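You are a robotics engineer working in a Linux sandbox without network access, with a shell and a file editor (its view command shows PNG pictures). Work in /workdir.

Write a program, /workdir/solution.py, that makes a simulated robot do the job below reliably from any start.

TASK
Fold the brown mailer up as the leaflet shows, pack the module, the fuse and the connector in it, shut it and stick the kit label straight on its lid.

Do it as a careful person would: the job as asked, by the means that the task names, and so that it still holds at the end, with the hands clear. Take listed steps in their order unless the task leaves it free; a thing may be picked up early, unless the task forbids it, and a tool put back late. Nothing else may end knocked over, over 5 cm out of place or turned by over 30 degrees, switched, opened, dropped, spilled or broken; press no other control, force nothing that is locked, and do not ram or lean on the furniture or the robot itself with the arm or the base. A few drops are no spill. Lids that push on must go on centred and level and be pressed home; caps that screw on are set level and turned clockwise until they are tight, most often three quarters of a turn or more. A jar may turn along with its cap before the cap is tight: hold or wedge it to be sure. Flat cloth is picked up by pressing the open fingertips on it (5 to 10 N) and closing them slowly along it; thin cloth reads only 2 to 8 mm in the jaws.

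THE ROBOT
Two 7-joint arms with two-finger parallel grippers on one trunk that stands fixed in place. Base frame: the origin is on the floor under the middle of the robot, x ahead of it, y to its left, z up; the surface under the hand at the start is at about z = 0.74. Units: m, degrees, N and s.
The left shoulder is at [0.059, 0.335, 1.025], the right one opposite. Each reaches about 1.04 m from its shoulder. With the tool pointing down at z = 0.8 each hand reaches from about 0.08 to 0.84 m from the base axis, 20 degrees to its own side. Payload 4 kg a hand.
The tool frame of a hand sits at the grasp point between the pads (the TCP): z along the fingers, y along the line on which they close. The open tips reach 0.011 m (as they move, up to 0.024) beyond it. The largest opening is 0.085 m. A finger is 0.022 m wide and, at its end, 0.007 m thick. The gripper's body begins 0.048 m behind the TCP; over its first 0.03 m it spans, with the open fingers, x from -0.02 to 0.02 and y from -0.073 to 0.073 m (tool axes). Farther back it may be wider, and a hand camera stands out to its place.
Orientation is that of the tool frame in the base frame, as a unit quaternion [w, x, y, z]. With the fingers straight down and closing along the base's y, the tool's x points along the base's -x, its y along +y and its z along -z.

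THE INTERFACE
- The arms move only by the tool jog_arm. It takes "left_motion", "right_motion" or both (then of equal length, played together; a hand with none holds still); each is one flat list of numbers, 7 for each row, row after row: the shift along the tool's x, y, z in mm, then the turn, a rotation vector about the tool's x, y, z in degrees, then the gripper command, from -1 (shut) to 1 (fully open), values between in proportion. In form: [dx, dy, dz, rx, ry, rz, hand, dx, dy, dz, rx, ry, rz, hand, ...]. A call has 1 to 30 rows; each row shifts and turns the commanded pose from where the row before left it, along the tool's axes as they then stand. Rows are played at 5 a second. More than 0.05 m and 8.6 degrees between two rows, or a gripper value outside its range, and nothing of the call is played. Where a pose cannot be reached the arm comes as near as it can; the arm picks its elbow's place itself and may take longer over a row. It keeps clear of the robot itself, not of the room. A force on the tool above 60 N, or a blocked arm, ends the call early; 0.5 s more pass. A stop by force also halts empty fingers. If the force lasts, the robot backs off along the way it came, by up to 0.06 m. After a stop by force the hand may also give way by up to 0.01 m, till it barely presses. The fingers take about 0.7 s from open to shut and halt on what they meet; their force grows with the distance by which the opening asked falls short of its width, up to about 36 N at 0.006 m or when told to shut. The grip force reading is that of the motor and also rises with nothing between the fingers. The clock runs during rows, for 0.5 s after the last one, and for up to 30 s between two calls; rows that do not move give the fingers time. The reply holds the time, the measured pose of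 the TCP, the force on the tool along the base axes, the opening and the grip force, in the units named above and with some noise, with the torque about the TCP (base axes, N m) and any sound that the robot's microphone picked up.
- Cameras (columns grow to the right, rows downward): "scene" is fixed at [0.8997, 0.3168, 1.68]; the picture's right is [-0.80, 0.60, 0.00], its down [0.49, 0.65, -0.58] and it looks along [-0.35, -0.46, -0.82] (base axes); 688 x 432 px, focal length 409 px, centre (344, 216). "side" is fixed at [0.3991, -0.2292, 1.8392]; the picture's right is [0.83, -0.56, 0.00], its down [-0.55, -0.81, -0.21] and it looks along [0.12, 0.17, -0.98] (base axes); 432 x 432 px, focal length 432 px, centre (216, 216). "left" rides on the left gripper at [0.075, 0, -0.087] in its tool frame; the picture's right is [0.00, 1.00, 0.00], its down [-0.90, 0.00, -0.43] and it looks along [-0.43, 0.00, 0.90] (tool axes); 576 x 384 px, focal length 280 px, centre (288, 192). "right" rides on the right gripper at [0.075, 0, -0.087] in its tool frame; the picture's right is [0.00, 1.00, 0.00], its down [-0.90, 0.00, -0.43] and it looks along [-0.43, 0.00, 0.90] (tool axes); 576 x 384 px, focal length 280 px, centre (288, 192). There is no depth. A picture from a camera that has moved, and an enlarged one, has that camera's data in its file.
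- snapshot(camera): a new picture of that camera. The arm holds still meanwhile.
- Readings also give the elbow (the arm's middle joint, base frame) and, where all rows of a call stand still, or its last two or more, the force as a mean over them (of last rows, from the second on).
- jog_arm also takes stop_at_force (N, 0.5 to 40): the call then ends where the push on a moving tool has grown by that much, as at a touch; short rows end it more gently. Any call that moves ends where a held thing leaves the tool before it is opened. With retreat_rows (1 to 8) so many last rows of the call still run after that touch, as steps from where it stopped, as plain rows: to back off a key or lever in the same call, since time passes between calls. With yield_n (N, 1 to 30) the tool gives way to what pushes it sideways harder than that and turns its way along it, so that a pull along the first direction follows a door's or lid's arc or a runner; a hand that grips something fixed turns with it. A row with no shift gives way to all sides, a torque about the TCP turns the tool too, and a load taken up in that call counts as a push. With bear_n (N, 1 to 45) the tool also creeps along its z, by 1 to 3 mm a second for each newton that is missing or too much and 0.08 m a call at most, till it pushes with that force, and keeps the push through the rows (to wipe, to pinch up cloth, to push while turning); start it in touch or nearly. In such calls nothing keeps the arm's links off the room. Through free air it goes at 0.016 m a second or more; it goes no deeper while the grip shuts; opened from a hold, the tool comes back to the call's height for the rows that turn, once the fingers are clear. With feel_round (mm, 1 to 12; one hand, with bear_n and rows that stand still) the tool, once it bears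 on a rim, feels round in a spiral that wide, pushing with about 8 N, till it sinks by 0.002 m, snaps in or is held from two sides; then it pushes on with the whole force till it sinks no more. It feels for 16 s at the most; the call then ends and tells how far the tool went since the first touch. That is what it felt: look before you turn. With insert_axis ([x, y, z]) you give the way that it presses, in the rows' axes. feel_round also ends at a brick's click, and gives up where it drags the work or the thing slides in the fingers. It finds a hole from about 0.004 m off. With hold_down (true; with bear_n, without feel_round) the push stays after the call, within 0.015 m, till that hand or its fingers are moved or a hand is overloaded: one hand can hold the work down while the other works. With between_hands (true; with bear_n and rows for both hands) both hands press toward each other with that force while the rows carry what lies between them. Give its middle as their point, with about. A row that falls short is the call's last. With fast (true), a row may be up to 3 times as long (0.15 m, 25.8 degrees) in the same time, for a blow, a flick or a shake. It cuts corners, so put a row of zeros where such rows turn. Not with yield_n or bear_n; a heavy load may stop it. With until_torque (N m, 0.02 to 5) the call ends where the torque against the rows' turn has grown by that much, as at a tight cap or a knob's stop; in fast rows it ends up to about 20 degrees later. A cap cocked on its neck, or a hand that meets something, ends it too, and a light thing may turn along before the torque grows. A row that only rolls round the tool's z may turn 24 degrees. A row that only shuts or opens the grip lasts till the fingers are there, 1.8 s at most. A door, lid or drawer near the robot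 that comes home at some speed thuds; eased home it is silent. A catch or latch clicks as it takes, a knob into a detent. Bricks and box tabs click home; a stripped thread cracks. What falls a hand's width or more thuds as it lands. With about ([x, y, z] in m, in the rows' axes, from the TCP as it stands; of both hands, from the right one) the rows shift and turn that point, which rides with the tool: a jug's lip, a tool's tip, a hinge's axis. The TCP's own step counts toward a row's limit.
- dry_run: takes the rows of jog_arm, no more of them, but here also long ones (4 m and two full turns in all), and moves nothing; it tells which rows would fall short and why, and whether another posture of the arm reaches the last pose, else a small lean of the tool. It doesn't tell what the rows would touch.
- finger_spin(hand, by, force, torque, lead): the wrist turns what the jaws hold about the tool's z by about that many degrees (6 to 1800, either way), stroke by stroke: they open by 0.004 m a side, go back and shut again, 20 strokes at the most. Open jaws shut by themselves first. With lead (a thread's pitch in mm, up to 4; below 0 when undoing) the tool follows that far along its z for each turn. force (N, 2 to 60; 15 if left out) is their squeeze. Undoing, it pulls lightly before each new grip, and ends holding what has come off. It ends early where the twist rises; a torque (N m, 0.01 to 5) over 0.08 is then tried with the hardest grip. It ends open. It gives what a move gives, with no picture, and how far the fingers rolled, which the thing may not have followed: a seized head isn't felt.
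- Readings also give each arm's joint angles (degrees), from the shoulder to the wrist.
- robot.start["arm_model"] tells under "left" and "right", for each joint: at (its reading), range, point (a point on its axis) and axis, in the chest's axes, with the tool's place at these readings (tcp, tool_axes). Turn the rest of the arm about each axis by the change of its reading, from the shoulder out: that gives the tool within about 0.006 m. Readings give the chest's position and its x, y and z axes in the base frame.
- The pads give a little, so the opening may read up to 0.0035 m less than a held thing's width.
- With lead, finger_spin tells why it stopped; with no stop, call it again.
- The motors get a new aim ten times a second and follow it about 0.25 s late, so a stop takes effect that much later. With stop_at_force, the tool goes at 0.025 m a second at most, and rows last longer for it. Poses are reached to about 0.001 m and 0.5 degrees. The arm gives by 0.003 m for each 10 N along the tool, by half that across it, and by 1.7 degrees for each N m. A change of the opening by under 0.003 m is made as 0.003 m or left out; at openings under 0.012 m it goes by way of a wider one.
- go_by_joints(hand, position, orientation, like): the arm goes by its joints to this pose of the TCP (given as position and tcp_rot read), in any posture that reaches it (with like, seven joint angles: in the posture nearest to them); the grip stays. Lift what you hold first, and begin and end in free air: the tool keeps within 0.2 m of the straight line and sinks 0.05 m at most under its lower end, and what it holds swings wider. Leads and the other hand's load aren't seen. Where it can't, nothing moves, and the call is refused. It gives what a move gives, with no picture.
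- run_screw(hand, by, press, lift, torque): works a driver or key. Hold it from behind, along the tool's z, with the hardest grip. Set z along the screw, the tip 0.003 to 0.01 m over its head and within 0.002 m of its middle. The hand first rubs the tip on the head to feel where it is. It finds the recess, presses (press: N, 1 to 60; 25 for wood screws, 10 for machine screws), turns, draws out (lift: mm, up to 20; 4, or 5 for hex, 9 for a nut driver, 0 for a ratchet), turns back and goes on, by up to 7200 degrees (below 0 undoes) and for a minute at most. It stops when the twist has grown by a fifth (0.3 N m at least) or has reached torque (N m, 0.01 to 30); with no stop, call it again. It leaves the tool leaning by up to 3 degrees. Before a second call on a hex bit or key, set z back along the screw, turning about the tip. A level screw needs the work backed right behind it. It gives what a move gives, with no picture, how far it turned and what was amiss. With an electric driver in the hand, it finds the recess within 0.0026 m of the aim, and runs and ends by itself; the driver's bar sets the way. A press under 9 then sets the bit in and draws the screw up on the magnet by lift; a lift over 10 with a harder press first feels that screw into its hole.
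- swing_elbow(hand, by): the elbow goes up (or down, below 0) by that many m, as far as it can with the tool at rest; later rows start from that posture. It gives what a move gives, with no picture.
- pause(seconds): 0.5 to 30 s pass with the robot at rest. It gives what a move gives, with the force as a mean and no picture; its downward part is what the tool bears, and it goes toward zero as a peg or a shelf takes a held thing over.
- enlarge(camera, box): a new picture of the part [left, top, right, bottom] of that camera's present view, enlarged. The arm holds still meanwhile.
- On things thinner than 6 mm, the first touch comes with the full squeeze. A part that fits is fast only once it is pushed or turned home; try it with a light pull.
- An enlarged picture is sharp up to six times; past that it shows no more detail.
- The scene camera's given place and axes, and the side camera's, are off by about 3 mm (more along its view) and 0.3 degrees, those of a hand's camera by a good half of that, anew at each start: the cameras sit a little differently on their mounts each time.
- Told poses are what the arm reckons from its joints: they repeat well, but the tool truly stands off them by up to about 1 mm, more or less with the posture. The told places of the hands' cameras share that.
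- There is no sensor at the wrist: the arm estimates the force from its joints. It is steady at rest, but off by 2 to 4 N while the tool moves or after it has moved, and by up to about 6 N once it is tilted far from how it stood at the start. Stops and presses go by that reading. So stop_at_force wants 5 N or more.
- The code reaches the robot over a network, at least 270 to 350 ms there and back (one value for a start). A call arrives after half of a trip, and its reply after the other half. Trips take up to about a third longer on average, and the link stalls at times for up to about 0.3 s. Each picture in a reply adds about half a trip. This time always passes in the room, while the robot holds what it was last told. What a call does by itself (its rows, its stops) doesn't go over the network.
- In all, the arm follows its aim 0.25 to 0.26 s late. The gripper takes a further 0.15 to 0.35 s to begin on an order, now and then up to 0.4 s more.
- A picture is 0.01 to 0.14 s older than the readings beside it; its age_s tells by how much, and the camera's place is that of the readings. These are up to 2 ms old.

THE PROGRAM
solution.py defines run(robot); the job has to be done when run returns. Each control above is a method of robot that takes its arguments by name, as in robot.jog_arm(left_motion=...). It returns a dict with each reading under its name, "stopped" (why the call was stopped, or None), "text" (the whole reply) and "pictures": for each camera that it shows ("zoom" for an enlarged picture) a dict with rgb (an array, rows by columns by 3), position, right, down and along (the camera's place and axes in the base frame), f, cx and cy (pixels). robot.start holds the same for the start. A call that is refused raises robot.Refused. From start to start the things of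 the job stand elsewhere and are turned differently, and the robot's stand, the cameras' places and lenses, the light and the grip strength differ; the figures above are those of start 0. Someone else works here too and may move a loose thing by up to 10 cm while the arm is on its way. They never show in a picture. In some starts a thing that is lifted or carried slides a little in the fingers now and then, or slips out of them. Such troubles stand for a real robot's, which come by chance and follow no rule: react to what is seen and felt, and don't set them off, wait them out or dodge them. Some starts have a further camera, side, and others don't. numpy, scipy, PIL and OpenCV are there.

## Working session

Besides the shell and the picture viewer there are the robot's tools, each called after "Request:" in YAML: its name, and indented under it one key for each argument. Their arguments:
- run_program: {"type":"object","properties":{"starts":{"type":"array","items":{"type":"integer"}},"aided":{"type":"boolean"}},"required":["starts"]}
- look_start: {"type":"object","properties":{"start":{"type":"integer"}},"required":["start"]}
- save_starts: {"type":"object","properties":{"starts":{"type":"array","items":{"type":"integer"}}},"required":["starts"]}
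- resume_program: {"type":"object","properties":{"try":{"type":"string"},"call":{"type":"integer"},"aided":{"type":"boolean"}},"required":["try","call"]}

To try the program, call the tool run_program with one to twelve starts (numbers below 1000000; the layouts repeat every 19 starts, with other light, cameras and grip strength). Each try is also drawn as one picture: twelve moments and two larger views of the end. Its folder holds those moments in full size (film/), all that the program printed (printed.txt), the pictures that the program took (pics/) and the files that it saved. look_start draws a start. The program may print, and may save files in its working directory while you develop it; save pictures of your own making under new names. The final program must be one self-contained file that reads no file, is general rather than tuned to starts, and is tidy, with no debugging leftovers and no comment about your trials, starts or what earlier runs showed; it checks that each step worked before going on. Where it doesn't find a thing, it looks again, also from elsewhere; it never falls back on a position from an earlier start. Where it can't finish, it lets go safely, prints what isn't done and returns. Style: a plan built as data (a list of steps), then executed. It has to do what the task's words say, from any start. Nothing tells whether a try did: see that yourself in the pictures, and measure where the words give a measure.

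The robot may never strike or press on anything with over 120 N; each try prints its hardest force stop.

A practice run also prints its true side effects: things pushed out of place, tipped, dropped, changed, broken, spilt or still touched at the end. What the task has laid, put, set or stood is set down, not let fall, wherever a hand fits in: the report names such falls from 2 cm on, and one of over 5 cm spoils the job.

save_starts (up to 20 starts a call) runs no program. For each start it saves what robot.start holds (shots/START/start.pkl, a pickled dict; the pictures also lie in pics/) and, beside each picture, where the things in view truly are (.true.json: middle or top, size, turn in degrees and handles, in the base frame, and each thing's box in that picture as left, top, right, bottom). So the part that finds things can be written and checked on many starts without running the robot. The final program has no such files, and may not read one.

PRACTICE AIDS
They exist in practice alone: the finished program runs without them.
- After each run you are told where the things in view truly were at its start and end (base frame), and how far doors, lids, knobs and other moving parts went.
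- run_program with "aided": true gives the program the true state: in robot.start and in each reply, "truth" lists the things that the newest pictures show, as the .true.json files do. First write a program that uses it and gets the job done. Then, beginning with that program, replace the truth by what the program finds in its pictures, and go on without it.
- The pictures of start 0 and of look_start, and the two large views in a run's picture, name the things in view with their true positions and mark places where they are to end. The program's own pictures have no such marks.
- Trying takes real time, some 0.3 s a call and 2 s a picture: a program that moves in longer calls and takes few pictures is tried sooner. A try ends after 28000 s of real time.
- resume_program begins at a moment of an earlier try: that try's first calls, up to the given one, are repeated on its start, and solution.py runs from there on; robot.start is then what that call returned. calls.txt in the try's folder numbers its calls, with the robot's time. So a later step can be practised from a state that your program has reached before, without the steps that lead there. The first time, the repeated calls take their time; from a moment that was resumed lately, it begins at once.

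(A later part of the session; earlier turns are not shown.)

Request:
run_program:
  starts: [12,7,2]
  aided: true

```text
start 12: the program ran to its end; ended at 714 s after 255 calls; force stops 0; side effects: none; picture: runs/069_start12/film.png
truly, at the start (base frame, m): brown mailer middle [0.342, 0.019, 0.741], turned -81.0 degrees; module middle [0.39, 0.364, 0.749], turned -174.0 degrees; brown mailer inside top [0.346, 0.02, 0.743], turned -81.0 degrees; fuse middle [0.551, 0.325, 0.75], turned 159.0 degrees; connector middle [0.47, 0.302, 0.751], turned -73.0 degrees; kit label middle [0.293, -0.362, 0.815], turned -51.0 degrees; brown mailer right outer wall middle [0.361, -0.099, 0.741], turned to -0.0 degrees (shut 90.0, open 0.0); brown mailer right back ear middle [0.443, -0.078, 0.741], turned to 0.0 degrees (shut 90.0, open 0.0); brown mailer back wall middle [0.427, 0.033, 0.741], turned to -0.0 degrees (shut 90.0, open 0.0); brown mailer right wall top middle [0.366, -0.131, 0.741], turned to 0.0 degrees (shut 90.0, open 0.0); brown mailer right front ear middle [0.277, -0.105, 0.741], turned to -0.0 degrees (shut 90.0, open 0.0); brown mailer front wall middle [0.258, 0.006, 0.741], turned to 0.0 degrees (shut 90.0, open 0.0); brown mailer right inner wall middle [0.371, -0.162, 0.741], turned to 0.0 degrees (shut 90.0, open 0.0); masking tape middle [0.797, 0.385, 0.752], turned -82.0 degrees; brown mailer right lid wing middle [0.526, -0.053, 0.741], turned to 0.0 degrees (shut 90.0, open 0.0); brown mailer lid middle [0.509, 0.046, 0.741], turned to -0.0 degrees (shut 90.0, open 0.0)
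truly, at the end (base frame, m): brown mailer middle [0.477, 0.0, 0.741], turned 90.0 degrees; module middle [0.39, 0.364, 0.749], turned -174.0 degrees; brown mailer inside top [0.473, 0.0, 0.743], turned 90.0 degrees; fuse middle [0.551, 0.325, 0.75], turned 159.0 degrees; connector middle [0.482, 0.395, 0.751], turned -71.0 degrees; kit label middle [0.293, -0.362, 0.815], turned -51.0 degrees; brown mailer tuck flap middle [0.387, 0.0, 0.932], turned to 1.0 degrees (shut 90.0, open 0.0); brown mailer right lid wing middle [0.402, 0.101, 0.854], turned to 0.4 degrees (shut 90.0, open 0.0); brown mailer left lid wing middle [0.402, -0.101, 0.854], turned to 0.8 degrees (shut 90.0, open 0.0); brown mailer left inner wall middle [0.477, -0.118, 0.82], turned to 29.7 degrees (shut 90.0, open 0.0); brown mailer lid middle [0.402, 0.0, 0.853], turned to -3.0 degrees (shut 90.0, open 0.0); brown mailer right inner wall middle [0.477, 0.1, 0.804], turned to 70.5 degrees (shut 90.0, open 0.0); brown mailer right wall top middle [0.477, 0.127, 0.791], turned to 37.4 degrees (shut 90.0, open 0.0); brown mailer left wall top middle [0.477, -0.128, 0.79], turned to 31.4 degrees (shut 90.0, open 0.0); brown mailer left front ear middle [0.509, -0.087, 0.769], turned to 90.9 degrees (shut 90.0, open 0.0); brown mailer front wall middle [0.534, 0.0, 0.77], turned to 90.0 degrees (shut 90.0, open 0.0)
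truly, parts that move: brown mailer right outer wall turns from 90 (shut) to 0 (open) degrees: -0 at the start, -0 to 90.6 on the way, 51.7 at the end; brown mailer right back ear turns from 90 (shut) to 0 (open) degrees: 0 at the start, -36.2 to 158.8 on the way, 89.6 at the end; brown mailer back wall turns from 90 (shut) to 0 (open) degrees: -0 at the start, -0 to 148.8 on the way, 81.9 at the end; brown mailer right wall top turns from 90 (shut) to 0 (open) degrees: 0 at the start, 0 to 67 on the way, 37.4 at the end; brown mailer right front ear turns from 90 (shut) to 0 (open) degrees: -0 at the start, -49.6 to 154.1 on the way, 89.5 at the end; brown mailer front wall turns from 90 (shut) to 0 (open) degrees: 0 at the start, -0.1 to 152.3 on the way, 90 at the end; brown mailer right inner wall turns from 90 (shut) to 0 (open) degrees: 0 at the start, 0 to 120.4 on the way, 70.5 at the end; brown mailer right lid wing turns from 90 (shut) to 0 (open) degrees: 0 at the start, 0 to 0.6 on the way, 0.4 at the end
10 trouble: the side wall stands at 71 degrees

start 7: the program ran to its end; ended at 61 s after 22 calls; force stops 0; side effects: none; picture: runs/069_start7/film.png
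truly, at the start (base frame, m): brown mailer middle [0.47, 0.029, 0.741], turned 61.0 degrees; module middle [0.402, 0.503, 0.749], turned 127.0 degrees; brown mailer inside top [0.466, 0.031, 0.743], turned 61.0 degrees; fuse middle [0.306, 0.344, 0.75], turned 171.0 degrees; connector middle [0.614, 0.29, 0.751], turned -180.0 degrees; kit label middle [0.525, -0.259, 0.815], turned -78.0 degrees; brown mailer left back ear middle [0.341, -0.028, 0.741], turned to 0.0 degrees (shut 90.0, open 0.0); brown mailer left outer wall middle [0.411, -0.076, 0.741], turned to -0.0 degrees (shut 90.0, open 0.0); brown mailer left wall top middle [0.395, -0.104, 0.741], turned to 0.0 degrees (shut 90.0, open 0.0); brown mailer left inner wall middle [0.379, -0.131, 0.741], turned to 0.0 degrees (shut 90.0, open 0.0); brown mailer back wall middle [0.395, 0.071, 0.741], turned to -0.0 degrees (shut 90.0, open 0.0); brown mailer left lid wing middle [0.272, 0.025, 0.741], turned to 0.0 degrees (shut 90.0, open 0.0); brown mailer left front ear middle [0.488, -0.11, 0.741], turned to -0.0 degrees (shut 90.0, open 0.0); brown mailer lid middle [0.322, 0.112, 0.741], turned to -0.0 degrees (shut 90.0, open 0.0); brown mailer front wall middle [0.544, -0.013, 0.741], turned to 0.0 degrees (shut 90.0, open 0.0); brown mailer right back ear middle [0.451, 0.168, 0.741], turned to 0.0 degrees (shut 90.0, open 0.0)
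truly, at the end (base frame, m): brown mailer middle [0.47, 0.029, 0.741], turned 61.0 degrees; module middle [0.402, 0.503, 0.749], turned 127.0 degrees; brown mailer inside top [0.466, 0.031, 0.743], turned 61.0 degrees; fuse middle [0.306, 0.344, 0.75], turned 171.0 degrees; connector middle [0.614, 0.29, 0.751], turned -180.0 degrees; kit label middle [0.525, -0.259, 0.815], turned -78.0 degrees; brown mailer tuck flap middle [0.252, 0.151, 0.741], turned to -0.0 degrees (shut 90.0, open 0.0); brown mailer right lid wing middle [0.37, 0.2, 0.741], turned to 0.0 degrees (shut 90.0, open 0.0); label feeder middle [0.572, -0.25, 0.777], turned -78.0 degrees; brown mailer lid middle [0.322, 0.112, 0.741], turned to -0.0 degrees (shut 90.0, open 0.0); green plug middle [0.306, -0.588, 0.746], turned -90.0 degrees; green lead middle [0.449, -0.61, 0.743]; brown mailer left inner wall middle [0.379, -0.131, 0.741], turned to 0.0 degrees (shut 90.0, open 0.0); green plug middle [0.306, -0.632, 0.746], turned -90.0 degrees; brown mailer right back ear middle [0.451, 0.168, 0.741], turned to 0.0 degrees (shut 90.0, open 0.0); brown mailer left wall top middle [0.395, -0.104, 0.741], turned to 0.0 degrees (shut 90.0, open 0.0)
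truly, parts that move: brown mailer left back ear turns from 90 (shut) to 0 (open) degrees: 0 at the start, 0 to 0 on the way, 0 at the end; brown mailer left outer wall turns from 90 (shut) to 0 (open) degrees: -0 at the start, -0 to -0 on the way, -0 at the end; brown mailer left wall top turns from 90 (shut) to 0 (open) degrees: 0 at the start, 0 to 0 on the way, 0 at the end; brown mailer left inner wall turns from 90 (shut) to 0 (open) degrees: 0 at the start, 0 to 0 on the way, 0 at the end; brown mailer back wall turns from 90 (shut) to 0 (open) degrees: -0 at the start, -0 to -0 on the way, -0 at the end; brown mailer left lid wing turns from 90 (shut) to 0 (open) degrees: 0 at the start, 0 to 0 on the way, 0 at the end; brown mailer left front ear turns from 90 (shut) to 0 (open) degrees: -0 at the start, -0 to -0 on the way, -0 at the end; brown mailer lid turns from 90 (shut) to 0 (open) degrees: -0 at the start, -0 to -0 on the way, -0 at the end
1 trouble: the left hand can't reach its pose

start 2: the program ran to its end; ended at 117 s after 46 calls; force stops 0; side effects: none; picture: runs/069_start2/film.png
truly, at the start (base frame, m): brown mailer middle [0.5, -0.209, 0.741], turned -83.0 degrees; module middle [0.655, 0.1, 0.749], turned -85.0 degrees; brown mailer inside top [0.504, -0.209, 0.743], turned -83.0 degrees; fuse middle [0.736, 0.083, 0.75], turned -93.0 degrees; connector middle [0.541, 0.092, 0.751], turned 179.0 degrees; kit label middle [0.569, -0.433, 0.815], turned -128.0 degrees; label feeder middle [0.606, -0.463, 0.777], turned -128.0 degrees; brown mailer right inner wall middle [0.522, -0.392, 0.741], turned to 0.0 degrees (shut 90.0, open 0.0); brown mailer right wall top middle [0.518, -0.36, 0.741], turned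 to 0.0 degrees (shut 90.0, open 0.0); brown mailer right outer wall middle [0.514, -0.328, 0.741], turned to -0.0 degrees (shut 90.0, open 0.0); brown mailer right back ear middle [0.597, -0.311, 0.741], turned to 0.0 degrees (shut 90.0, open 0.0); brown mailer right front ear middle [0.43, -0.33, 0.741], turned to -0.0 degrees (shut 90.0, open 0.0); brown mailer right lid wing middle [0.681, -0.289, 0.741], turned to 0.0 degrees (shut 90.0, open 0.0); brown mailer back wall middle [0.586, -0.199, 0.741], turned to -0.0 degrees (shut 90.0, open 0.0); brown mailer left inner wall middle [0.479, -0.026, 0.741], turned to 0.0 degrees (shut 90.0, open 0.0); brown mailer front wall middle [0.416, -0.219, 0.741], turned to 0.0 degrees (shut 90.0, open 0.0)
truly, at the end (base frame, m): brown mailer middle [0.5, -0.209, 0.741], turned -83.0 degrees; module middle [0.69, 0.3, 0.749], turned -85.0 degrees; brown mailer inside top [0.504, -0.209, 0.743], turned -83.0 degrees; fuse middle [0.47, 0.32, 0.75], turned -93.0 degrees; connector middle [0.543, 0.09, 0.751], turned 178.0 degrees; kit label middle [0.569, -0.433, 0.815], turned -128.0 degrees; brown mailer left inner wall middle [0.479, -0.026, 0.741], turned to 0.0 degrees (shut 90.0, open 0.0); brown mailer left wall top middle [0.483, -0.058, 0.741], turned to 0.0 degrees (shut 90.0, open 0.0); brown mailer left back ear middle [0.571, -0.088, 0.741], turned to 0.0 degrees (shut 90.0, open 0.0); brown mailer left outer wall middle [0.486, -0.09, 0.741], turned to -0.0 degrees (shut 90.0, open 0.0); brown mailer left lid wing middle [0.658, -0.089, 0.741], turned to 0.0 degrees (shut 90.0, open 0.0); brown mailer left front ear middle [0.404, -0.107, 0.741], turned to -0.0 degrees (shut 90.0, open 0.0); brown mailer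 right front ear middle [0.43, -0.33, 0.741], turned to -0.0 degrees (shut 90.0, open 0.0); brown mailer back wall middle [0.586, -0.199, 0.741], turned to -0.0 degrees (shut 90.0, open 0.0); brown mailer lid middle [0.669, -0.189, 0.741], turned to -0.0 degrees (shut 90.0, open 0.0); brown mailer right wall top middle [0.518, -0.36, 0.741], turned to 0.0 degrees (shut 90.0, open 0.0)
truly, parts that move: brown mailer right inner wall turns from 90 (shut) to 0 (open) degrees: 0 at the start, 0 to 0 on the way, 0 at the end; brown mailer right wall top turns from 90 (shut) to 0 (open) degrees: 0 at the start, 0 to 0 on the way, 0 at the end; brown mailer right outer wall turns from 90 (shut) to 0 (open) degrees: -0 at the start, -0 to -0 on the way, -0 at the end; brown mailer right back ear turns from 90 (shut) to 0 (open) degrees: 0 at the start, 0 to 0 on the way, 0 at the end; brown mailer right front ear turns from 90 (shut) to 0 (open) degrees: -0 at the start, -0 to -0 on the way, -0 at the end; brown mailer right lid wing turns from 90 (shut) to 0 (open) degrees: 0 at the start, 0 to 0 on the way, 0 at the end; brown mailer back wall turns from 90 (shut) to 0 (open) degrees: -0 at the start, -0 to -0 on the way, -0 at the end; brown mailer left inner wall turns from 90 (shut) to 0 (open) degrees: 0 at the start, 0 to 0 on the way, 0 at the end
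1 trouble: the connector isn't in the fingers
```

```bash
cd /workdir; tail -n 70 runs/069_start*/log.txt | cut -c1-220
```

```text
==> runs/069_start12/log.txt <==
== 0 find the mailer, the parts and the label #0 t=0
  #18 lrlrllrr (342,18,279) err -0.0 -1.1 0.2 mis 0
  parts {'module': [385.0, 360.0], 'connector': [466.0, 300.0], 'fuse': [548.0, 322.0]} edge 195.0
== 1 make room to work #18 t=42
== 2 lay the blank sideways #29 t=76
  #32 lr (341,19,279) err -0.7 0.4 0.2 mis 0
  #35 lr (341,19,279) err -0.6 0.5 0.3 mis 0
  #43 lr (404,-36,362) err -0.2 -0.1 0.1 mis 0
== 3 raise the back wall #43 t=110
  #46 r (404,-36,362) err 0.5 -0.5 0.0 mis 0
  #52 l (403,-35,362) err -0.6 0.7 0.0 mis 0
  #65 l (401,-33,363) err -3.2 3.1 0.9 mis 0 B57/55 T-7/? L10/?
  #77 lr (404,-36,362) err 0.0 0.1 0.0 mis 8 B85/87 T-9/1 L3/-3
== 4 raise the front wall #77 t=205
  #80 l (402,-36,362) err -2.2 -0.2 -0.0 mis 7 B85/87 T-4/1 L2/-3
  #86 r (404,-37,362) err -0.2 -1.0 -0.1 mis 3 B83/84 T-4/? L2/-3
  #106 lr (407,-35,363) err 1.3 0.6 -0.2 mis 26 B82/84 T-4/1 F90/90 L2/-3
== 5 turn the lid towards the robot #106 t=281
  #109 lr (408,-35,363) err 1.7 0.6 -0.1 mis 27 B82/84 T-4/1 F90/90 L3/-3
  #112 l (404,-36,363) err -1.7 -0.4 -0.4 mis 15 B81/84 T-4/1 F89/90 L3/-3
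  #123 lr (467,-5,90) err -0.7 0.5 0.0 mis 20 B79/? T-5/1 F87/? L1/-3
== 6 fold in the first two ears #123 t=330
  #126 r (469,-4,90) err 1.2 0.7 -0.2 mis 14 B79/81 T-4/1 F88/89 L3/-3
  #132 l (468,-3,90) err -1.3 0.1 -0.1 mis 10 B79/81 T-5/? F87/90 L2/-3
  #154 l (469,-2,90) err -1.9 0.5 -0.3 mis 7 be+96/? fe+90/90 B75/75 T-4/? F88/90 L-2/-3
== 7 fold in the other two ears #156 t=429
  #159 l (470,-3,90) err -1.4 -0.2 -0.1 mis 6 be+96/94 fe+90/90 B75/75 T-4/1 F89/89 L-2/-3
  #165 r (470,-4,90) err -0.4 -0.8 0.0 mis 5 be+96/94 fe+90/90 B74/75 T-4/? F87/89 L-1/-3
  #187 r (472,-3,90) err -0.6 -0.5 0.1 mis 0 be-92/? be+96/94 fe-90/91 fe+90/90 B75/74 T-4/? F88/90 L-3/-3
== 8 raise the first side wall #189 t=522
  #192 l (472,-4,90) err -0.2 -0.8 -0.1 mis 0 be-93/? be+96/94 fe-90/? fe+90/90 B75/75 T-4/1 F90/90 L-3/-3
  #198 r (471,-3,90) err -0.4 0.1 0.0 mis 0 be-93/? be+96/94 fe-90/91 fe+90/90 B76/75 T-4/? F90/89 L-4/-3
  #209 r (472,-3,90) err -0.5 -0.9 -0.1 mis 0 be-93/? be+96/94 fe-90/91 fe+90/89 i-10/? o-52/? s-49/? B77/76 T-3/? F90/90 L-3/-3
== 9 raise the other side wall #211 t=585
  #214 r (473,-1,90) err 1.1 0.6 -0.2 mis 0 be-93/92 be+96/? fe-90/91 fe+90/? i-10/30 o-51/51 s-49/32 B77/? T-3/1 F89/88 L-3/-3
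  #220 l (473,-1,90) err -0.9 0.5 -0.1 mis 1 be-93/92 be+96/? fe-90/91 fe+90/89 i-12/30 o-50/51 s-51/32 B77/76 T-2/? F91/90 L-3/-3
  #231 l (473,-1,90) err -0.9 0.5 0.1 mis 2 be-93/92 be+96/? fe-90/91 fe+90/90 i-12/30 i+8/? o-49/51 o+52/? s-51/31 s+48/? B78/78 T-2/? F91/90 L-2/-3
== 10 roll in the first side wall #233 t=651
  #236 r (475,0,90) err 1.5 1.2 0.1 mis 0 be-93/92 be+96/? fe-90/91 fe+90/? i-11/30 i+9/? o-50/51 o+52/? s-50/31 s+48/? B78/? T-2/1 F90/90 L-3/-3
  #242 l (474,-1,90) err -1.2 0.5 0.3 mis 0 be-94/91 be+96/? fe-90/91 fe+90/90 i-12/30 i+8/? o-49/51 o+52/? s-51/31 s+48/? B78/78 T-3/? F91/90 L-3/-3
  #247 STOP stopped in row 3 (left hand): the held thing left the tool; the commanded pose is now the measured one
  #253 l (476,1,90) err -0.8 0.6 0.1 mis 2 be-94/91 be+96/? fe-90/91 fe+90/90 i-12/30 i+111/? o-48/51 o+71/? s-51/31 s+106/? B82/82 T-4/? F91/90 L-2/-3
  #255 TROUBLE the side wall stands at 71 degrees ['roll_side', 'require']

==> runs/069_start2/log.txt <==
== 0 find the mailer, the parts and the label #0 t=0
  #18 lrlrllrr (501,-209,277) err 1.0 0.5 -0.3 mis 0
  parts {'fuse': [733.0, 82.0], 'module': [652.0, 97.0], 'connector': [540.0, 90.0]} edge 350.0
== 1 make room to work #18 t=46
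  #45 STOP stopped in row 13 (left hand): the held thing left the tool; the commanded pose is now the measured one
  #46 TROUBLE the connector isn't in the fingers ['clear_way', 'put_aside', 'pick', 'check_held']

==> runs/069_start7/log.txt <==
== 0 find the mailer, the parts and the label #0 t=0
  #18 lrlrllrr (471,30,61) err 1.0 1.4 -0.5 mis 3
  parts {'module': [407.0, 503.0], 'fuse': [311.0, 344.0], 'connector': [618.0, 290.0]} edge 200.0
== 1 make room to work #18 t=42
  #22 left hand out of reach, approached as far as the arm can row 2 (row 2: the arm would meet the robot's body; short by 0.004 m and 1.0 degrees)
  #22 TROUBLE the left hand can't reach its pose ['clear_way', 'put_aside', 'pick', 'approach', 'go', 'move']
```

```bash
cd /workdir && wc -l src/*.py && cat build.sh && cat src/10_base.py src/15_blank.py
```

```text
  130 src/10_base.py
   64 src/15_blank.py
  171 src/20_arms.py
  266 src/30_sight.py
  125 src/40_room.py
  149 src/50_poses.py
  347 src/60_job.py
  248 src/70_pack.py
   25 src/80_plan.py
   65 src/95_dev.py
 1590 total
#!/bin/bash
# usage: build.sh LAST TRIES [RESUME]
cd /workdir; cat src/[1-8]*.py src/95_dev.py > solution.py; echo "LAST=$1; TRIES=$2; RESUME='$3'" >> solution.py; python3 -c "
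import ast;ast.parse(open('solution.py').read())"; python3 -m pyflakes solution.py 2>/dev/null | grep -v 'imported but\|multiple imports'
"""Fold the mailer, pack the three parts, shut the lid and stick the kit label on it.

Lengths are in mm, angles in degrees. The mailer's frame has its origin under the middle
of its floor, x along its length, y from the front wall to the back wall, and z up.
"""
import re
from collections import namedtuple

import cv2
import numpy as np
from scipy import ndimage
from scipy.optimize import minimize
from scipy.spatial import KDTree
from scipy.spatial.transform import Rotation

X, Y, Z = np.eye(3)
HANDS = ("left", "right")
OTHER = {"left": "right", "right": "left"}
OUTWARD = {"left": 1, "right": -1}  # the sign of the base's y on each hand's side
OPEN = 85.0                         # the largest opening
HIGH = 290.0                        # travel height of the grasp point over the table


class Trouble(Exception):
    """A step went wrong, and may be tried again."""


# ---------------------------------------------------------------- geometry

def sin(angle):
    return np.sin(np.radians(angle))


def cos(angle):
    return np.cos(np.radians(angle))


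def wrap(angle, period=360):
    return (angle + period / 2) % period - period / 2


def norm(v):
    return np.linalg.norm(v, axis=-1)


def unit(v):
    return v / norm(v)[..., None]


def heading(v):
    return np.degrees(np.arctan2(v[..., 1], v[..., 0]))


def rotation(vector):
    return cv2.Rodrigues(np.radians(vector))[0]


def steps(start, end, size):
    """Values from after start up to end, at most size apart."""
    count = max(1, int(np.ceil(np.abs(np.subtract(end, start)).max() / size)))
    return np.linspace(start, end, count + 1)[1:]


def through(keys, size):
    """Values from the first key through all others, at most size apart."""
    keys = np.array(keys, float)
    return [keys[0]] + [k for a, b in zip(keys, keys[1:]) for k in steps(a, b, size)]


def lean(towards, angle, camera):
    """Tool axes with the wrist leaning from upright one way, and the camera on a given side."""
    z = -towards * sin(angle) - Z * cos(angle)
    x = unit(camera - z * (camera @ z))
    return np.c_[x, np.cross(z, x), z]


def upright(axes):
    """The nearest tool axes that point straight down."""
    axis = np.cross(axes[:, 2], -Z)
    angle = np.degrees(np.arctan2(norm(axis), -axes[2, 2]))
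    return rotation(axis / (norm(axis) + 1e-9) * angle) @ axes


def tip_reach(gap):
    """How far the fingertips stand beyond the grasp point at this opening."""
    return np.sqrt(57.15 ** 2 - (gap / 2 - 4.9) ** 2) - 32.84


class Pose(namedtuple("Pose", "at axes gap rows", defaults=[1])):
    """A place and turn of the grasp point, an opening, and the fewest rows to get there."""

    def shift(self, by):
        return self._replace(at=self.at + by)

    def grip(self, gap):
        return self._replace(gap=gap)

    def slow(self, rows):
        return self._replace(rows=rows)


class Frame:
    """A level frame in which the fingertips' places are given; side -1 mirrors its x."""

    def __init__(self, origin, yaw, side=1):
        self.origin, self.yaw, self.side = np.array(origin, float), float(yaw), side
        self.axes = rotation(Z * self.yaw) * [side, 1, 1]

    def to_base(self, points):
        return self.origin + np.asarray(points, float) @ self.axes.T

    def from_base(self, points):
        return (np.asarray(points, float) - self.origin) @ self.axes

    def shifted(self, by):
        return Frame(self.to_base(by), self.yaw, self.side)

    def tip(self, point, axes, gap=0.0, finger=None):
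        """The pose with the point between the tips, or at the pad edge on the finger's side."""
        across = 0 if finger is None else np.sign(axes[:, 1] @ finger)
        offset = axes @ [0, across * gap / 2, tip_reach(gap)]
        return Pose(self.to_base(point - offset), self.axes @ axes * [1, self.side, 1], gap)

    def touch(self, point, push, axes):
        """The pose in which the shut fingertips touch a face at the point, pushing one way."""
        x, y, z = push @ axes
        depth = 7 * abs(x) + 6.3 * abs(y) + 4 * np.hypot(x, z)
        return self.tip(point - push * depth + 4 * axes[:, 2], axes)


# ---------------------------------------------------------------- the mailer's shape

CARD = 3.0  # its thickness
Panel = namedtuple("Panel", "parent outward hinge outline")
EAR = np.array([(87.4, 59.3), (135, 59.3), (139, 62.5), (139, 96), (114, 110), (87.4, 111.5)])
PANELS = {  # the half of the flat blank with x over 0, in convex pieces
    "floor": Panel(None, X, 0, [(0, -56.5), (90.8, -56.5), (90.8, 56.5), (0, 56.5)]),
    "front": Panel("floor", -Y, 56.5, [(0, -56.5), (87.4, -56.5), (87.4, -113.6), (12, -113.6),
                                       (0, -101)]),
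    "back": Panel("floor", Y, 56.5, [(0, 56.5), (87.4, 56.5), (87.4, 114.5), (0, 114.5)]),
    "lid": Panel("back", Y, 114.5, [(0, 114.5), (79.7, 114.5), (79.7, 224.2), (0, 224.2)]),
    "flap": Panel("lid", Y, 224.2, [(0, 224.2), (74.7, 224.2), (74.7, 252), (72.5, 262),
                                    (68, 268), (62, 272.5), (52, 274.3), (0, 274.3)]),
    "front ear": Panel("front", X, 87.4, EAR * [1, -1]),
    "back ear": Panel("back", X, 87.4, EAR),
    "wing": Panel("lid", X, 79.7, [(79.7, 116.5), (87, 118), (97, 123.5), (106, 132), (116, 144),
                                   (127.5, 163), (127.5, 200), (79.7, 216)]),
    "outer": Panel("floor", X, 90.8, [(90.8, -57.2), (148.9, -57.2), (148.9, 57.2), (90.8, 57.2)]),
    "strip": Panel("outer", X, 148.9, [(148.9, -53.7), (155.7, -53.4), (155.7, 53.4),
                                       (148.9, 53.7)]),
    "inner": Panel("strip", X, 155.7, [(155.7, -53.4), (210.5, -50.5), (212, -30), (212, 30),
                                       (210.5, 50.5), (155.7, 53.4)]),
}
SPINE = ("front", "back", "lid", "flap")  # the panels that both halves share


def crease(name, side):
    return name if name in SPINE else (name, side)


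def folded(name, angles):
    """The turn and the shift that take a panel from the flat blank to its folded place."""
    parent, outward, hinge, _ = PANELS[name]
    if parent is None:
        return np.eye(3), np.zeros(3)
    turn, shift = folded(parent, angles)
    own = rotation(np.array([outward[1], -outward[0], 0]) * angles.get(name, 0))
    pivot = outward * hinge + Z * CARD / 2
    return turn @ own, turn @ (pivot - own @ pivot) + shift


def on_panel(name, angles, out, across=0.0):
    """A point in a panel's middle plane, the way out from its crease, and its inner normal."""
    _, outward, hinge, _ = PANELS[name]
    turn, shift = folded(name, angles)
    flat = outward * (hinge + out) + across * (X + Y - abs(outward)) + Z * CARD / 2
    return turn @ flat + shift, turn @ outward, turn @ Z


def slab(outline, thickness):
    return np.array([(x, y, z) for x, y in outline for z in (0, thickness)])


def pieces(creases):
    """The corners of each piece of card in the mailer's frame, for given crease angles."""
    found = []
    for side in (1, -1):
        angles = {name: creases.get(crease(name, side), 0) for name in PANELS}
        for name, panel in PANELS.items():
            turn, shift = folded(name, angles)
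            found.append((slab(panel.outline, CARD) @ turn.T + shift) * [side, 1, 1])
    return found
```

```bash
cd /workdir && cat src/20_arms.py src/50_poses.py
```

```text
# ---------------------------------------------------------------- the arms

class Arms:
    """Moves both hands, and keeps track of the poses that they were told."""

    def __init__(self, robot):
        self.robot = robot
        self.readings = robot.start
        self.table = 740.0
        self.aim = {hand: self.measured(hand) for hand in HANDS}
        chest = np.array(robot.start["chest axes"]), np.array(robot.start["chest position"])
        self.shoulder = {}
        for hand in HANDS:
            model = robot.start["arm_model"][hand]
            joints = 1000 * (np.array(model["point"][1::2] + [model["tcp"]]) @ chest[0] + chest[1])
            self.shoulder[hand] = joints[0]
            self.links = norm(np.diff(joints, axis=0))

    def read(self, hand, name):
        return np.array(self.readings[f"{hand}_{name}"], float)

    def gap(self, hand):
        return 1000 * float(self.read(hand, "finger_gap"))

    def measured(self, hand):
        axes = Rotation.from_quat(np.roll(self.read(hand, "tcp_rot"), -1)).as_matrix()
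        return Pose(1000 * self.read(hand, "position"), axes, min(self.gap(hand), OPEN))

    def lag(self, hand):
        """How far the hand stands from its aim: the arm gives in proportion to its load."""
        return self.measured(hand).at - self.aim[hand].at

    def trim(self, hand):
        """In free air, count the hand's sag out of the moves to come."""
        self.aim[hand] = self.measured(hand).grip(self.aim[hand].gap)

    def wait(self, seconds):
        self.readings = self.robot.pause(seconds=seconds)

    def split(self, hand, path, stride):
        rows, last = [], self.aim[hand]
        for pose in path:
            turn = Rotation.from_matrix(last.axes.T @ pose.axes).as_rotvec(degrees=True)
            count = int(np.ceil(max(pose.rows, norm(pose.at - last.at) / stride, norm(turn) / 8.2)))
            rows += [Pose(last.at + (pose.at - last.at) * k, last.axes @ rotation(turn * k), pose.gap)
                     for k in np.arange(1, count + 1) / count]
            last = pose
        return rows

    def encode(self, hand, rows):
        numbers = []
        for last, pose in zip([self.aim[hand]] + rows, rows):
            turn = Rotation.from_matrix(last.axes.T @ pose.axes).as_rotvec(degrees=True)
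            grip = np.clip(2 * pose.gap / OPEN - 1, -1, 1)
            numbers += [*((pose.at - last.at) @ last.axes), *turn, grip]
        return [float(n) for n in numbers]

    def move(self, paths, stride=30):
        """Play a list of poses for one hand or both. A hand with none keeps its push."""
        while any(paths.values()):
            rows = {hand: self.split(hand, path, stride) for hand, path in paths.items() if path}
            count = min(30, max(map(len, rows.values())))
            batch = {hand: (r + r[-1:] * count)[:count] for hand, r in rows.items()}
            self.readings = self.robot.jog_arm(
                **{f"{hand}_motion": self.encode(hand, r) for hand, r in batch.items()})
            self.aim.update({hand: r[-1] for hand, r in batch.items()})
            paths = {hand: r[count:] for hand, r in rows.items()}
            stop = self.readings["stopped"]
            if stop:
                row = re.search(r"row (\d+)", stop)
                done = min(int(row.group(1)) if row else count, count) - 1
                paths = {hand: [self.aim[hand]] for hand in HANDS}
                paths.update({hand: batch[hand][done:] + r[count:] for hand, r in rows.items()})
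                self.aim = {hand: self.measured(hand).grip(paths[hand][0].gap) for hand in HANDS}
                if "left the tool" not in stop:  # the steps check their own holds
                    raise Trouble(stop)
            for hand in rows:
                if any(key.startswith(hand) and "out of reach" in key for key in self.readings):
                    short = norm(self.lag(hand))
                    self.aim[hand] = self.measured(hand).grip(self.aim[hand].gap)
                    if short > 25:
                        raise Trouble(f"the {hand} hand can't reach its pose")

    def go(self, hand, *path):
        self.move({hand: list(path)})

    def settle(self, hand, pose, rounds=2, limit=14):
        """Aim past the arm's give, until the hand truly stands at the pose."""
        for _ in range(rounds):
            extra = -self.lag(hand)
            self.go(hand, pose.shift(extra * min(1, limit / (norm(extra) + 1e-6))).slow(3))

    def press(self, hand, force):
        """Bring the downward push of a hand that already bears on something to this force."""
        bearing, give = self.read(hand, "force")[2], self.lag(hand)[2]
        if bearing < 5:
            raise Trouble(f"the {hand} hand found nothing to bear on")
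        deeper = np.clip(give * (force / bearing - 1), -10, 16)
        self.go(hand, self.aim[hand].shift(-Z * deeper).slow(4))

    def above(self, hand, pose, height=HIGH):
        """Upright over a pose, drawn in towards the shoulder as far as the reach demands."""
        at, axes = np.r_[pose.at[:2], self.table + height], upright(pose.axes)
        way = np.linspace(at, np.r_[self.shoulder[hand][:2], at[2]], 80)[:30]
        return Pose(way[np.argmax(self.slack(hand, way, axes) > 5)], axes, pose.gap)

    def roll(self, hand, pose):
        """About how far the last joint stands from the middle of its range at this pose."""
        return wrap(heading(upright(pose.axes)[:, 0]) - heading(pose.at - self.shoulder[hand]))

    def route(self, hand, goal):
        """Straight up to the goal's height, then across, turning the way that the wrist can."""
        aim = self.aim[hand]
        start = self.above(hand, aim, max(goal.at[2], aim.at[2]) - self.table)
        wrist = aim.at - self.links[2] * aim.axes[:, 2]
        forearm = heading(wrist - 1000 * self.read(hand, "elbow"))
        yaw = heading(start.axes[:, 0])
        turn = (self.roll(hand, goal) + heading(goal.at - self.shoulder[hand])
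                - wrap(yaw - forearm) - forearm)
        count = int(max(abs(turn) / 8, norm(goal.at - start.at) / 45)) + 1
        tilt = Rotation.from_matrix(upright(goal.axes).T @ goal.axes).as_rotvec(degrees=True)
        return [start] + [Pose(start.at + (goal.at - start.at) * k,
                               rotation(Z * turn * k) @ start.axes @ rotation(tilt * k), goal.gap)
                          for k in np.arange(1, count + 1) / count]

    def travel(self, goals):
        self.move({hand: self.route(hand, goal) for hand, goal in goals.items()}, 45)

    def approach(self, hand, *path):
        """Travel to over the first pose, then follow the poses through free air."""
        self.travel({hand: self.above(hand, path[0])})
        self.go(hand, *path, path[-1])
        self.trim(hand)

    def withdraw(self, hand, distance, gap=None):
        """Ease off what the hand bears on, open it if asked, and back out along its fingers."""
        eased = self.measured(hand).shift(Z).grip(self.aim[hand].gap)
        loose = eased.grip(eased.gap if gap is None else gap)
        self.go(hand, eased.slow(3), loose.slow(5), loose.shift(-distance * eased.axes[:, 2]))

    def viewpoint(self, hand, target, camera=X, distance=HIGH):
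        """A pose that points at the target, as upright as the arm's reach allows."""
        home = unit((self.shoulder[hand] - target) * [1, 1, 0])
        for angle in range(0, 41, 5):
            axes = lean(home, angle, camera)
            pose = Pose(target - axes[:, 2] * distance / cos(angle), axes, OPEN)
            if self.slack(hand, pose.at, axes) > 12:
                break
        return pose

    def resting(self, hand):
        at = np.array([380, 380 * OUTWARD[hand], self.table + HIGH])
        return Pose(at, lean(X, 0, X), self.aim[hand].gap)

    def slack(self, hand, at, axes):
        """Degrees that the elbow and the wrist have to spare, for any number of places."""
        upper, fore, tool = self.links
        line = at - tool * axes[:, 2] - self.shoulder[hand]
        span, along = norm(line), unit(line)
        bend = np.degrees(np.arccos(np.clip((span ** 2 - upper ** 2 - fore ** 2)
                                            / (2 * upper * fore), -1, 1)))
        ahead = np.clip((span ** 2 + fore ** 2 - upper ** 2) / (2 * span * fore), -1, 1)[..., None]
        top = unit(Z - along * along[..., 2:])
        wrist = 180
        for swing in np.arange(-30, 61, 15) * OUTWARD[hand]:
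            elbow = top * cos(swing) + np.cross(top, along) * sin(swing)
            forearm = along * ahead - elbow * np.sqrt(1 - ahead ** 2)
            wrist = np.minimum(wrist, np.degrees(np.arccos(np.clip(forearm @ axes[:, 2], -1, 1))))
        return np.minimum.reduce([145 - bend, bend - 12, 117 - wrist])

# ---------------------------------------------------------------- the hands' poses on the mailer

OWN = Frame([0, 0, 0], 0)  # gives poses in the mailer's own frame
BACK, FRONT, SIDE = ("back", "lid", "flap"), ("front",), ("outer", "strip", "inner")
LENGTH = {"front": 57.1, "flap": 50.1, "inner": 54.8}


def carried(pose, frame):
    """A pose of the mailer's own frame, with the mailer at this frame."""
    return Pose(frame.to_base(pose.at), frame.axes @ pose.axes, pose.gap)


def in_notch(frame, corner, camera, play=1.0):
    """Shut fingers standing on the table, between an ear and a side wall."""
    place = np.r_[np.multiply(corner, [145.3 + play, 68.5 + play]), 0.7]
    return frame.tip(place, lean(X, 0, camera * Y))


def on_floor(frame, x, y, towards, tilt, camera):
    """Shut fingers that hold the floor down."""
    return frame.touch(np.array([x, y, CARD]), -Z, lean(towards, tilt, camera))


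def on_front(frame, wall=90, gap=0.0):
    """Fingers astride the front wall, near the end opposite the frame's x."""
    point, _, _ = on_panel("front", {"front": wall}, 24, -55)
    return frame.tip(point, lean(-Y, 90 - wall, -X), gap)


def behind(frame, name, angles, out, across, axes, off=0.0):
    """Shut fingertips against the outer face of a panel."""
    point, _, normal = on_panel(name, angles, out, across)
    return frame.touch(point - normal * (CARD / 2 + off), normal, axes)


class Fork:
    """An open hand that works the free edge of a row of panels with its outer finger."""

    def __init__(self, frame, names, across):
        self.frame, self.names, self.across = frame, names, across
        self.outward = PANELS[names[0]].outward
        self.camera, self.gap = (-Y, 40) if names == SIDE else (-X, 50)

    def edge(self, angles):
        name = self.names[-1]
        point, _, normal = on_panel(name, dict(zip(self.names, angles)), LENGTH[name], self.across)
        return point - normal * CARD / 2

    def at(self, point, tilt):
        return self.frame.tip(point, lean(self.outward, tilt, self.camera), self.gap, self.outward)

    def beside(self, off, height, tilt):
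        """Off the edge of the flat panels."""
        return self.at(self.edge([]) + self.outward * off + Z * height, tilt)

    def rubbing(self, angles, push):
        """Pushing on the edge itself, which then rises with the pad."""
        slope = sum(angles)
        inward = self.outward * cos(slope) * push + Z * (1 + 0.4 * max(push, 0) * sin(slope))
        return self.at(self.edge(angles) - inward, 7)

    def under(self, *key):
        """Reaching under the edge; the key holds the creases' angles, a depth and a tilt."""
        *angles, depth, tilt = key
        slope = max(sum(angles), 90 - tilt)
        point = self.edge(angles) - depth * (self.outward * cos(slope) + Z * sin(slope))
        return self.at(np.maximum(point, [-np.inf, -np.inf, 4.5]), tilt)

    def sweep(self, *keys):
        return [self.under(*key) for key in through(keys, 4)]


def astride(frame, outer, strip, inner, out, tilt, gap=None, off=0.0):
    """One finger on the inner wall's outer face, the other just outside the outer wall."""
    point, _, normal = on_panel("inner", dict(zip(SIDE, (outer, strip, inner))), out, -6)
    point = point - normal * (CARD / 2 + off)
    return frame.tip(point, lean(X, tilt, -Y), gap or (92.8 - point[0]) / cos(tilt), -X)


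def on_flap(frame, angles, out, across, gap=0.0):
    """Fingers astride the flap, reaching down it as far as out from its crease."""
    point, along, _ = on_panel("flap", angles, out, across)
    return frame.tip(point, lean(along, 90, X), gap)


def outside(name, lid, flap, out):
    """A point on the outer face of the lid or the flap, with the back wall upright."""
    point, _, normal = on_panel(name, {"back": 90, "lid": lid, "flap": flap}, out)
    return point - normal * CARD / 2, normal


def hooking(frame, lid, flap, out, tilt, off=0.0):
    """The front finger of an open hand on the flap, drawing the lid over by it."""
    point, normal = outside("flap", lid, flap, out)
    thickness = 6.3 * max(0, -normal @ (Y * cos(tilt) + Z * sin(tilt)))
    return frame.tip(point - normal * (off + thickness), lean(-Y, tilt, X), 50, -Y)


def spanning(frame, lid, flap, out, short):
    """One finger on the flap and one on the lid, which sets the angle between the two."""
    front, _ = outside("flap", lid, flap, out)
    span = outside("lid", lid, flap, 109.7 - short)[0] - front
    return frame.tip(front, lean(-Y, heading(span[1:]), X), norm(span), -Y)


def on_lid(frame, lid, tilt, gap):
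    """The rear finger of an open hand on the lid."""
    return frame.tip(outside("lid", lid, 0, 76.7)[0], lean(-Y, tilt, X), gap, Y)


def flat_hands(side):
    """The hand at the lid's end and the one at the front's, with the blank laid sideways."""
    return ("right", "left")[::side]


def side_hand(side):
    """The hand at this end of the mailer, once the lid is towards the robot."""
    return "left" if side > 0 else "right"


def wall_stances(side):
    """The poses that take up most room and reach in raising the back and the front wall."""
    frame, (lid_hand, front_hand) = Frame([0, 0, 0], 0, side), flat_hands(side)
    return [(front_hand, on_floor(frame, 0, -32, -Y, 50, -X)),
            (lid_hand, Fork(frame, BACK, 0).beside(8, 4.5, 38)),
            (lid_hand, Fork(frame, BACK, 0).under(8, 20, 2, 22, 45)),
            (lid_hand, on_floor(frame, 60, 13, X, 30, -Y)),
            (front_hand, Fork(frame, FRONT, -28).beside(8, 4.5, 38))]


def tray_stances():
    """The poses that take up most room and reach in all the work after that."""
    stances = [("left", spanning(OWN, 72, 109, 26, 33)), ("left", spanning(OWN, 56, 114, 33, 36)),
               ("right", OWN.tip(np.array([-60, 25, 70]), lean(-X, 65, -Y), 14))]
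    for side in (1, -1):
        frame = Frame([0, 0, 0], 0, side)
        stances += [(side_hand(side), pose) for pose in (
            Fork(frame, SIDE, -6).beside(12, 5, 45), frame.tip(Z * 260, lean(X, 0, -Y)),
            frame.tip(np.array([150, -88, 30]), lean(X, 45, -Y)))]
    return stances


def at_corner(label, swing, tilt, gap=0.0, back=0.0, finger=None):
    """Nearly level fingers at a free corner of the label, or drawn back from it."""
    way = rotation(Z * swing) @ X
    axes = lean(way, tilt, np.cross(Z, way))
    return label.tip(np.array([22, -24, 0]) + way * back, axes, gap, finger)
```

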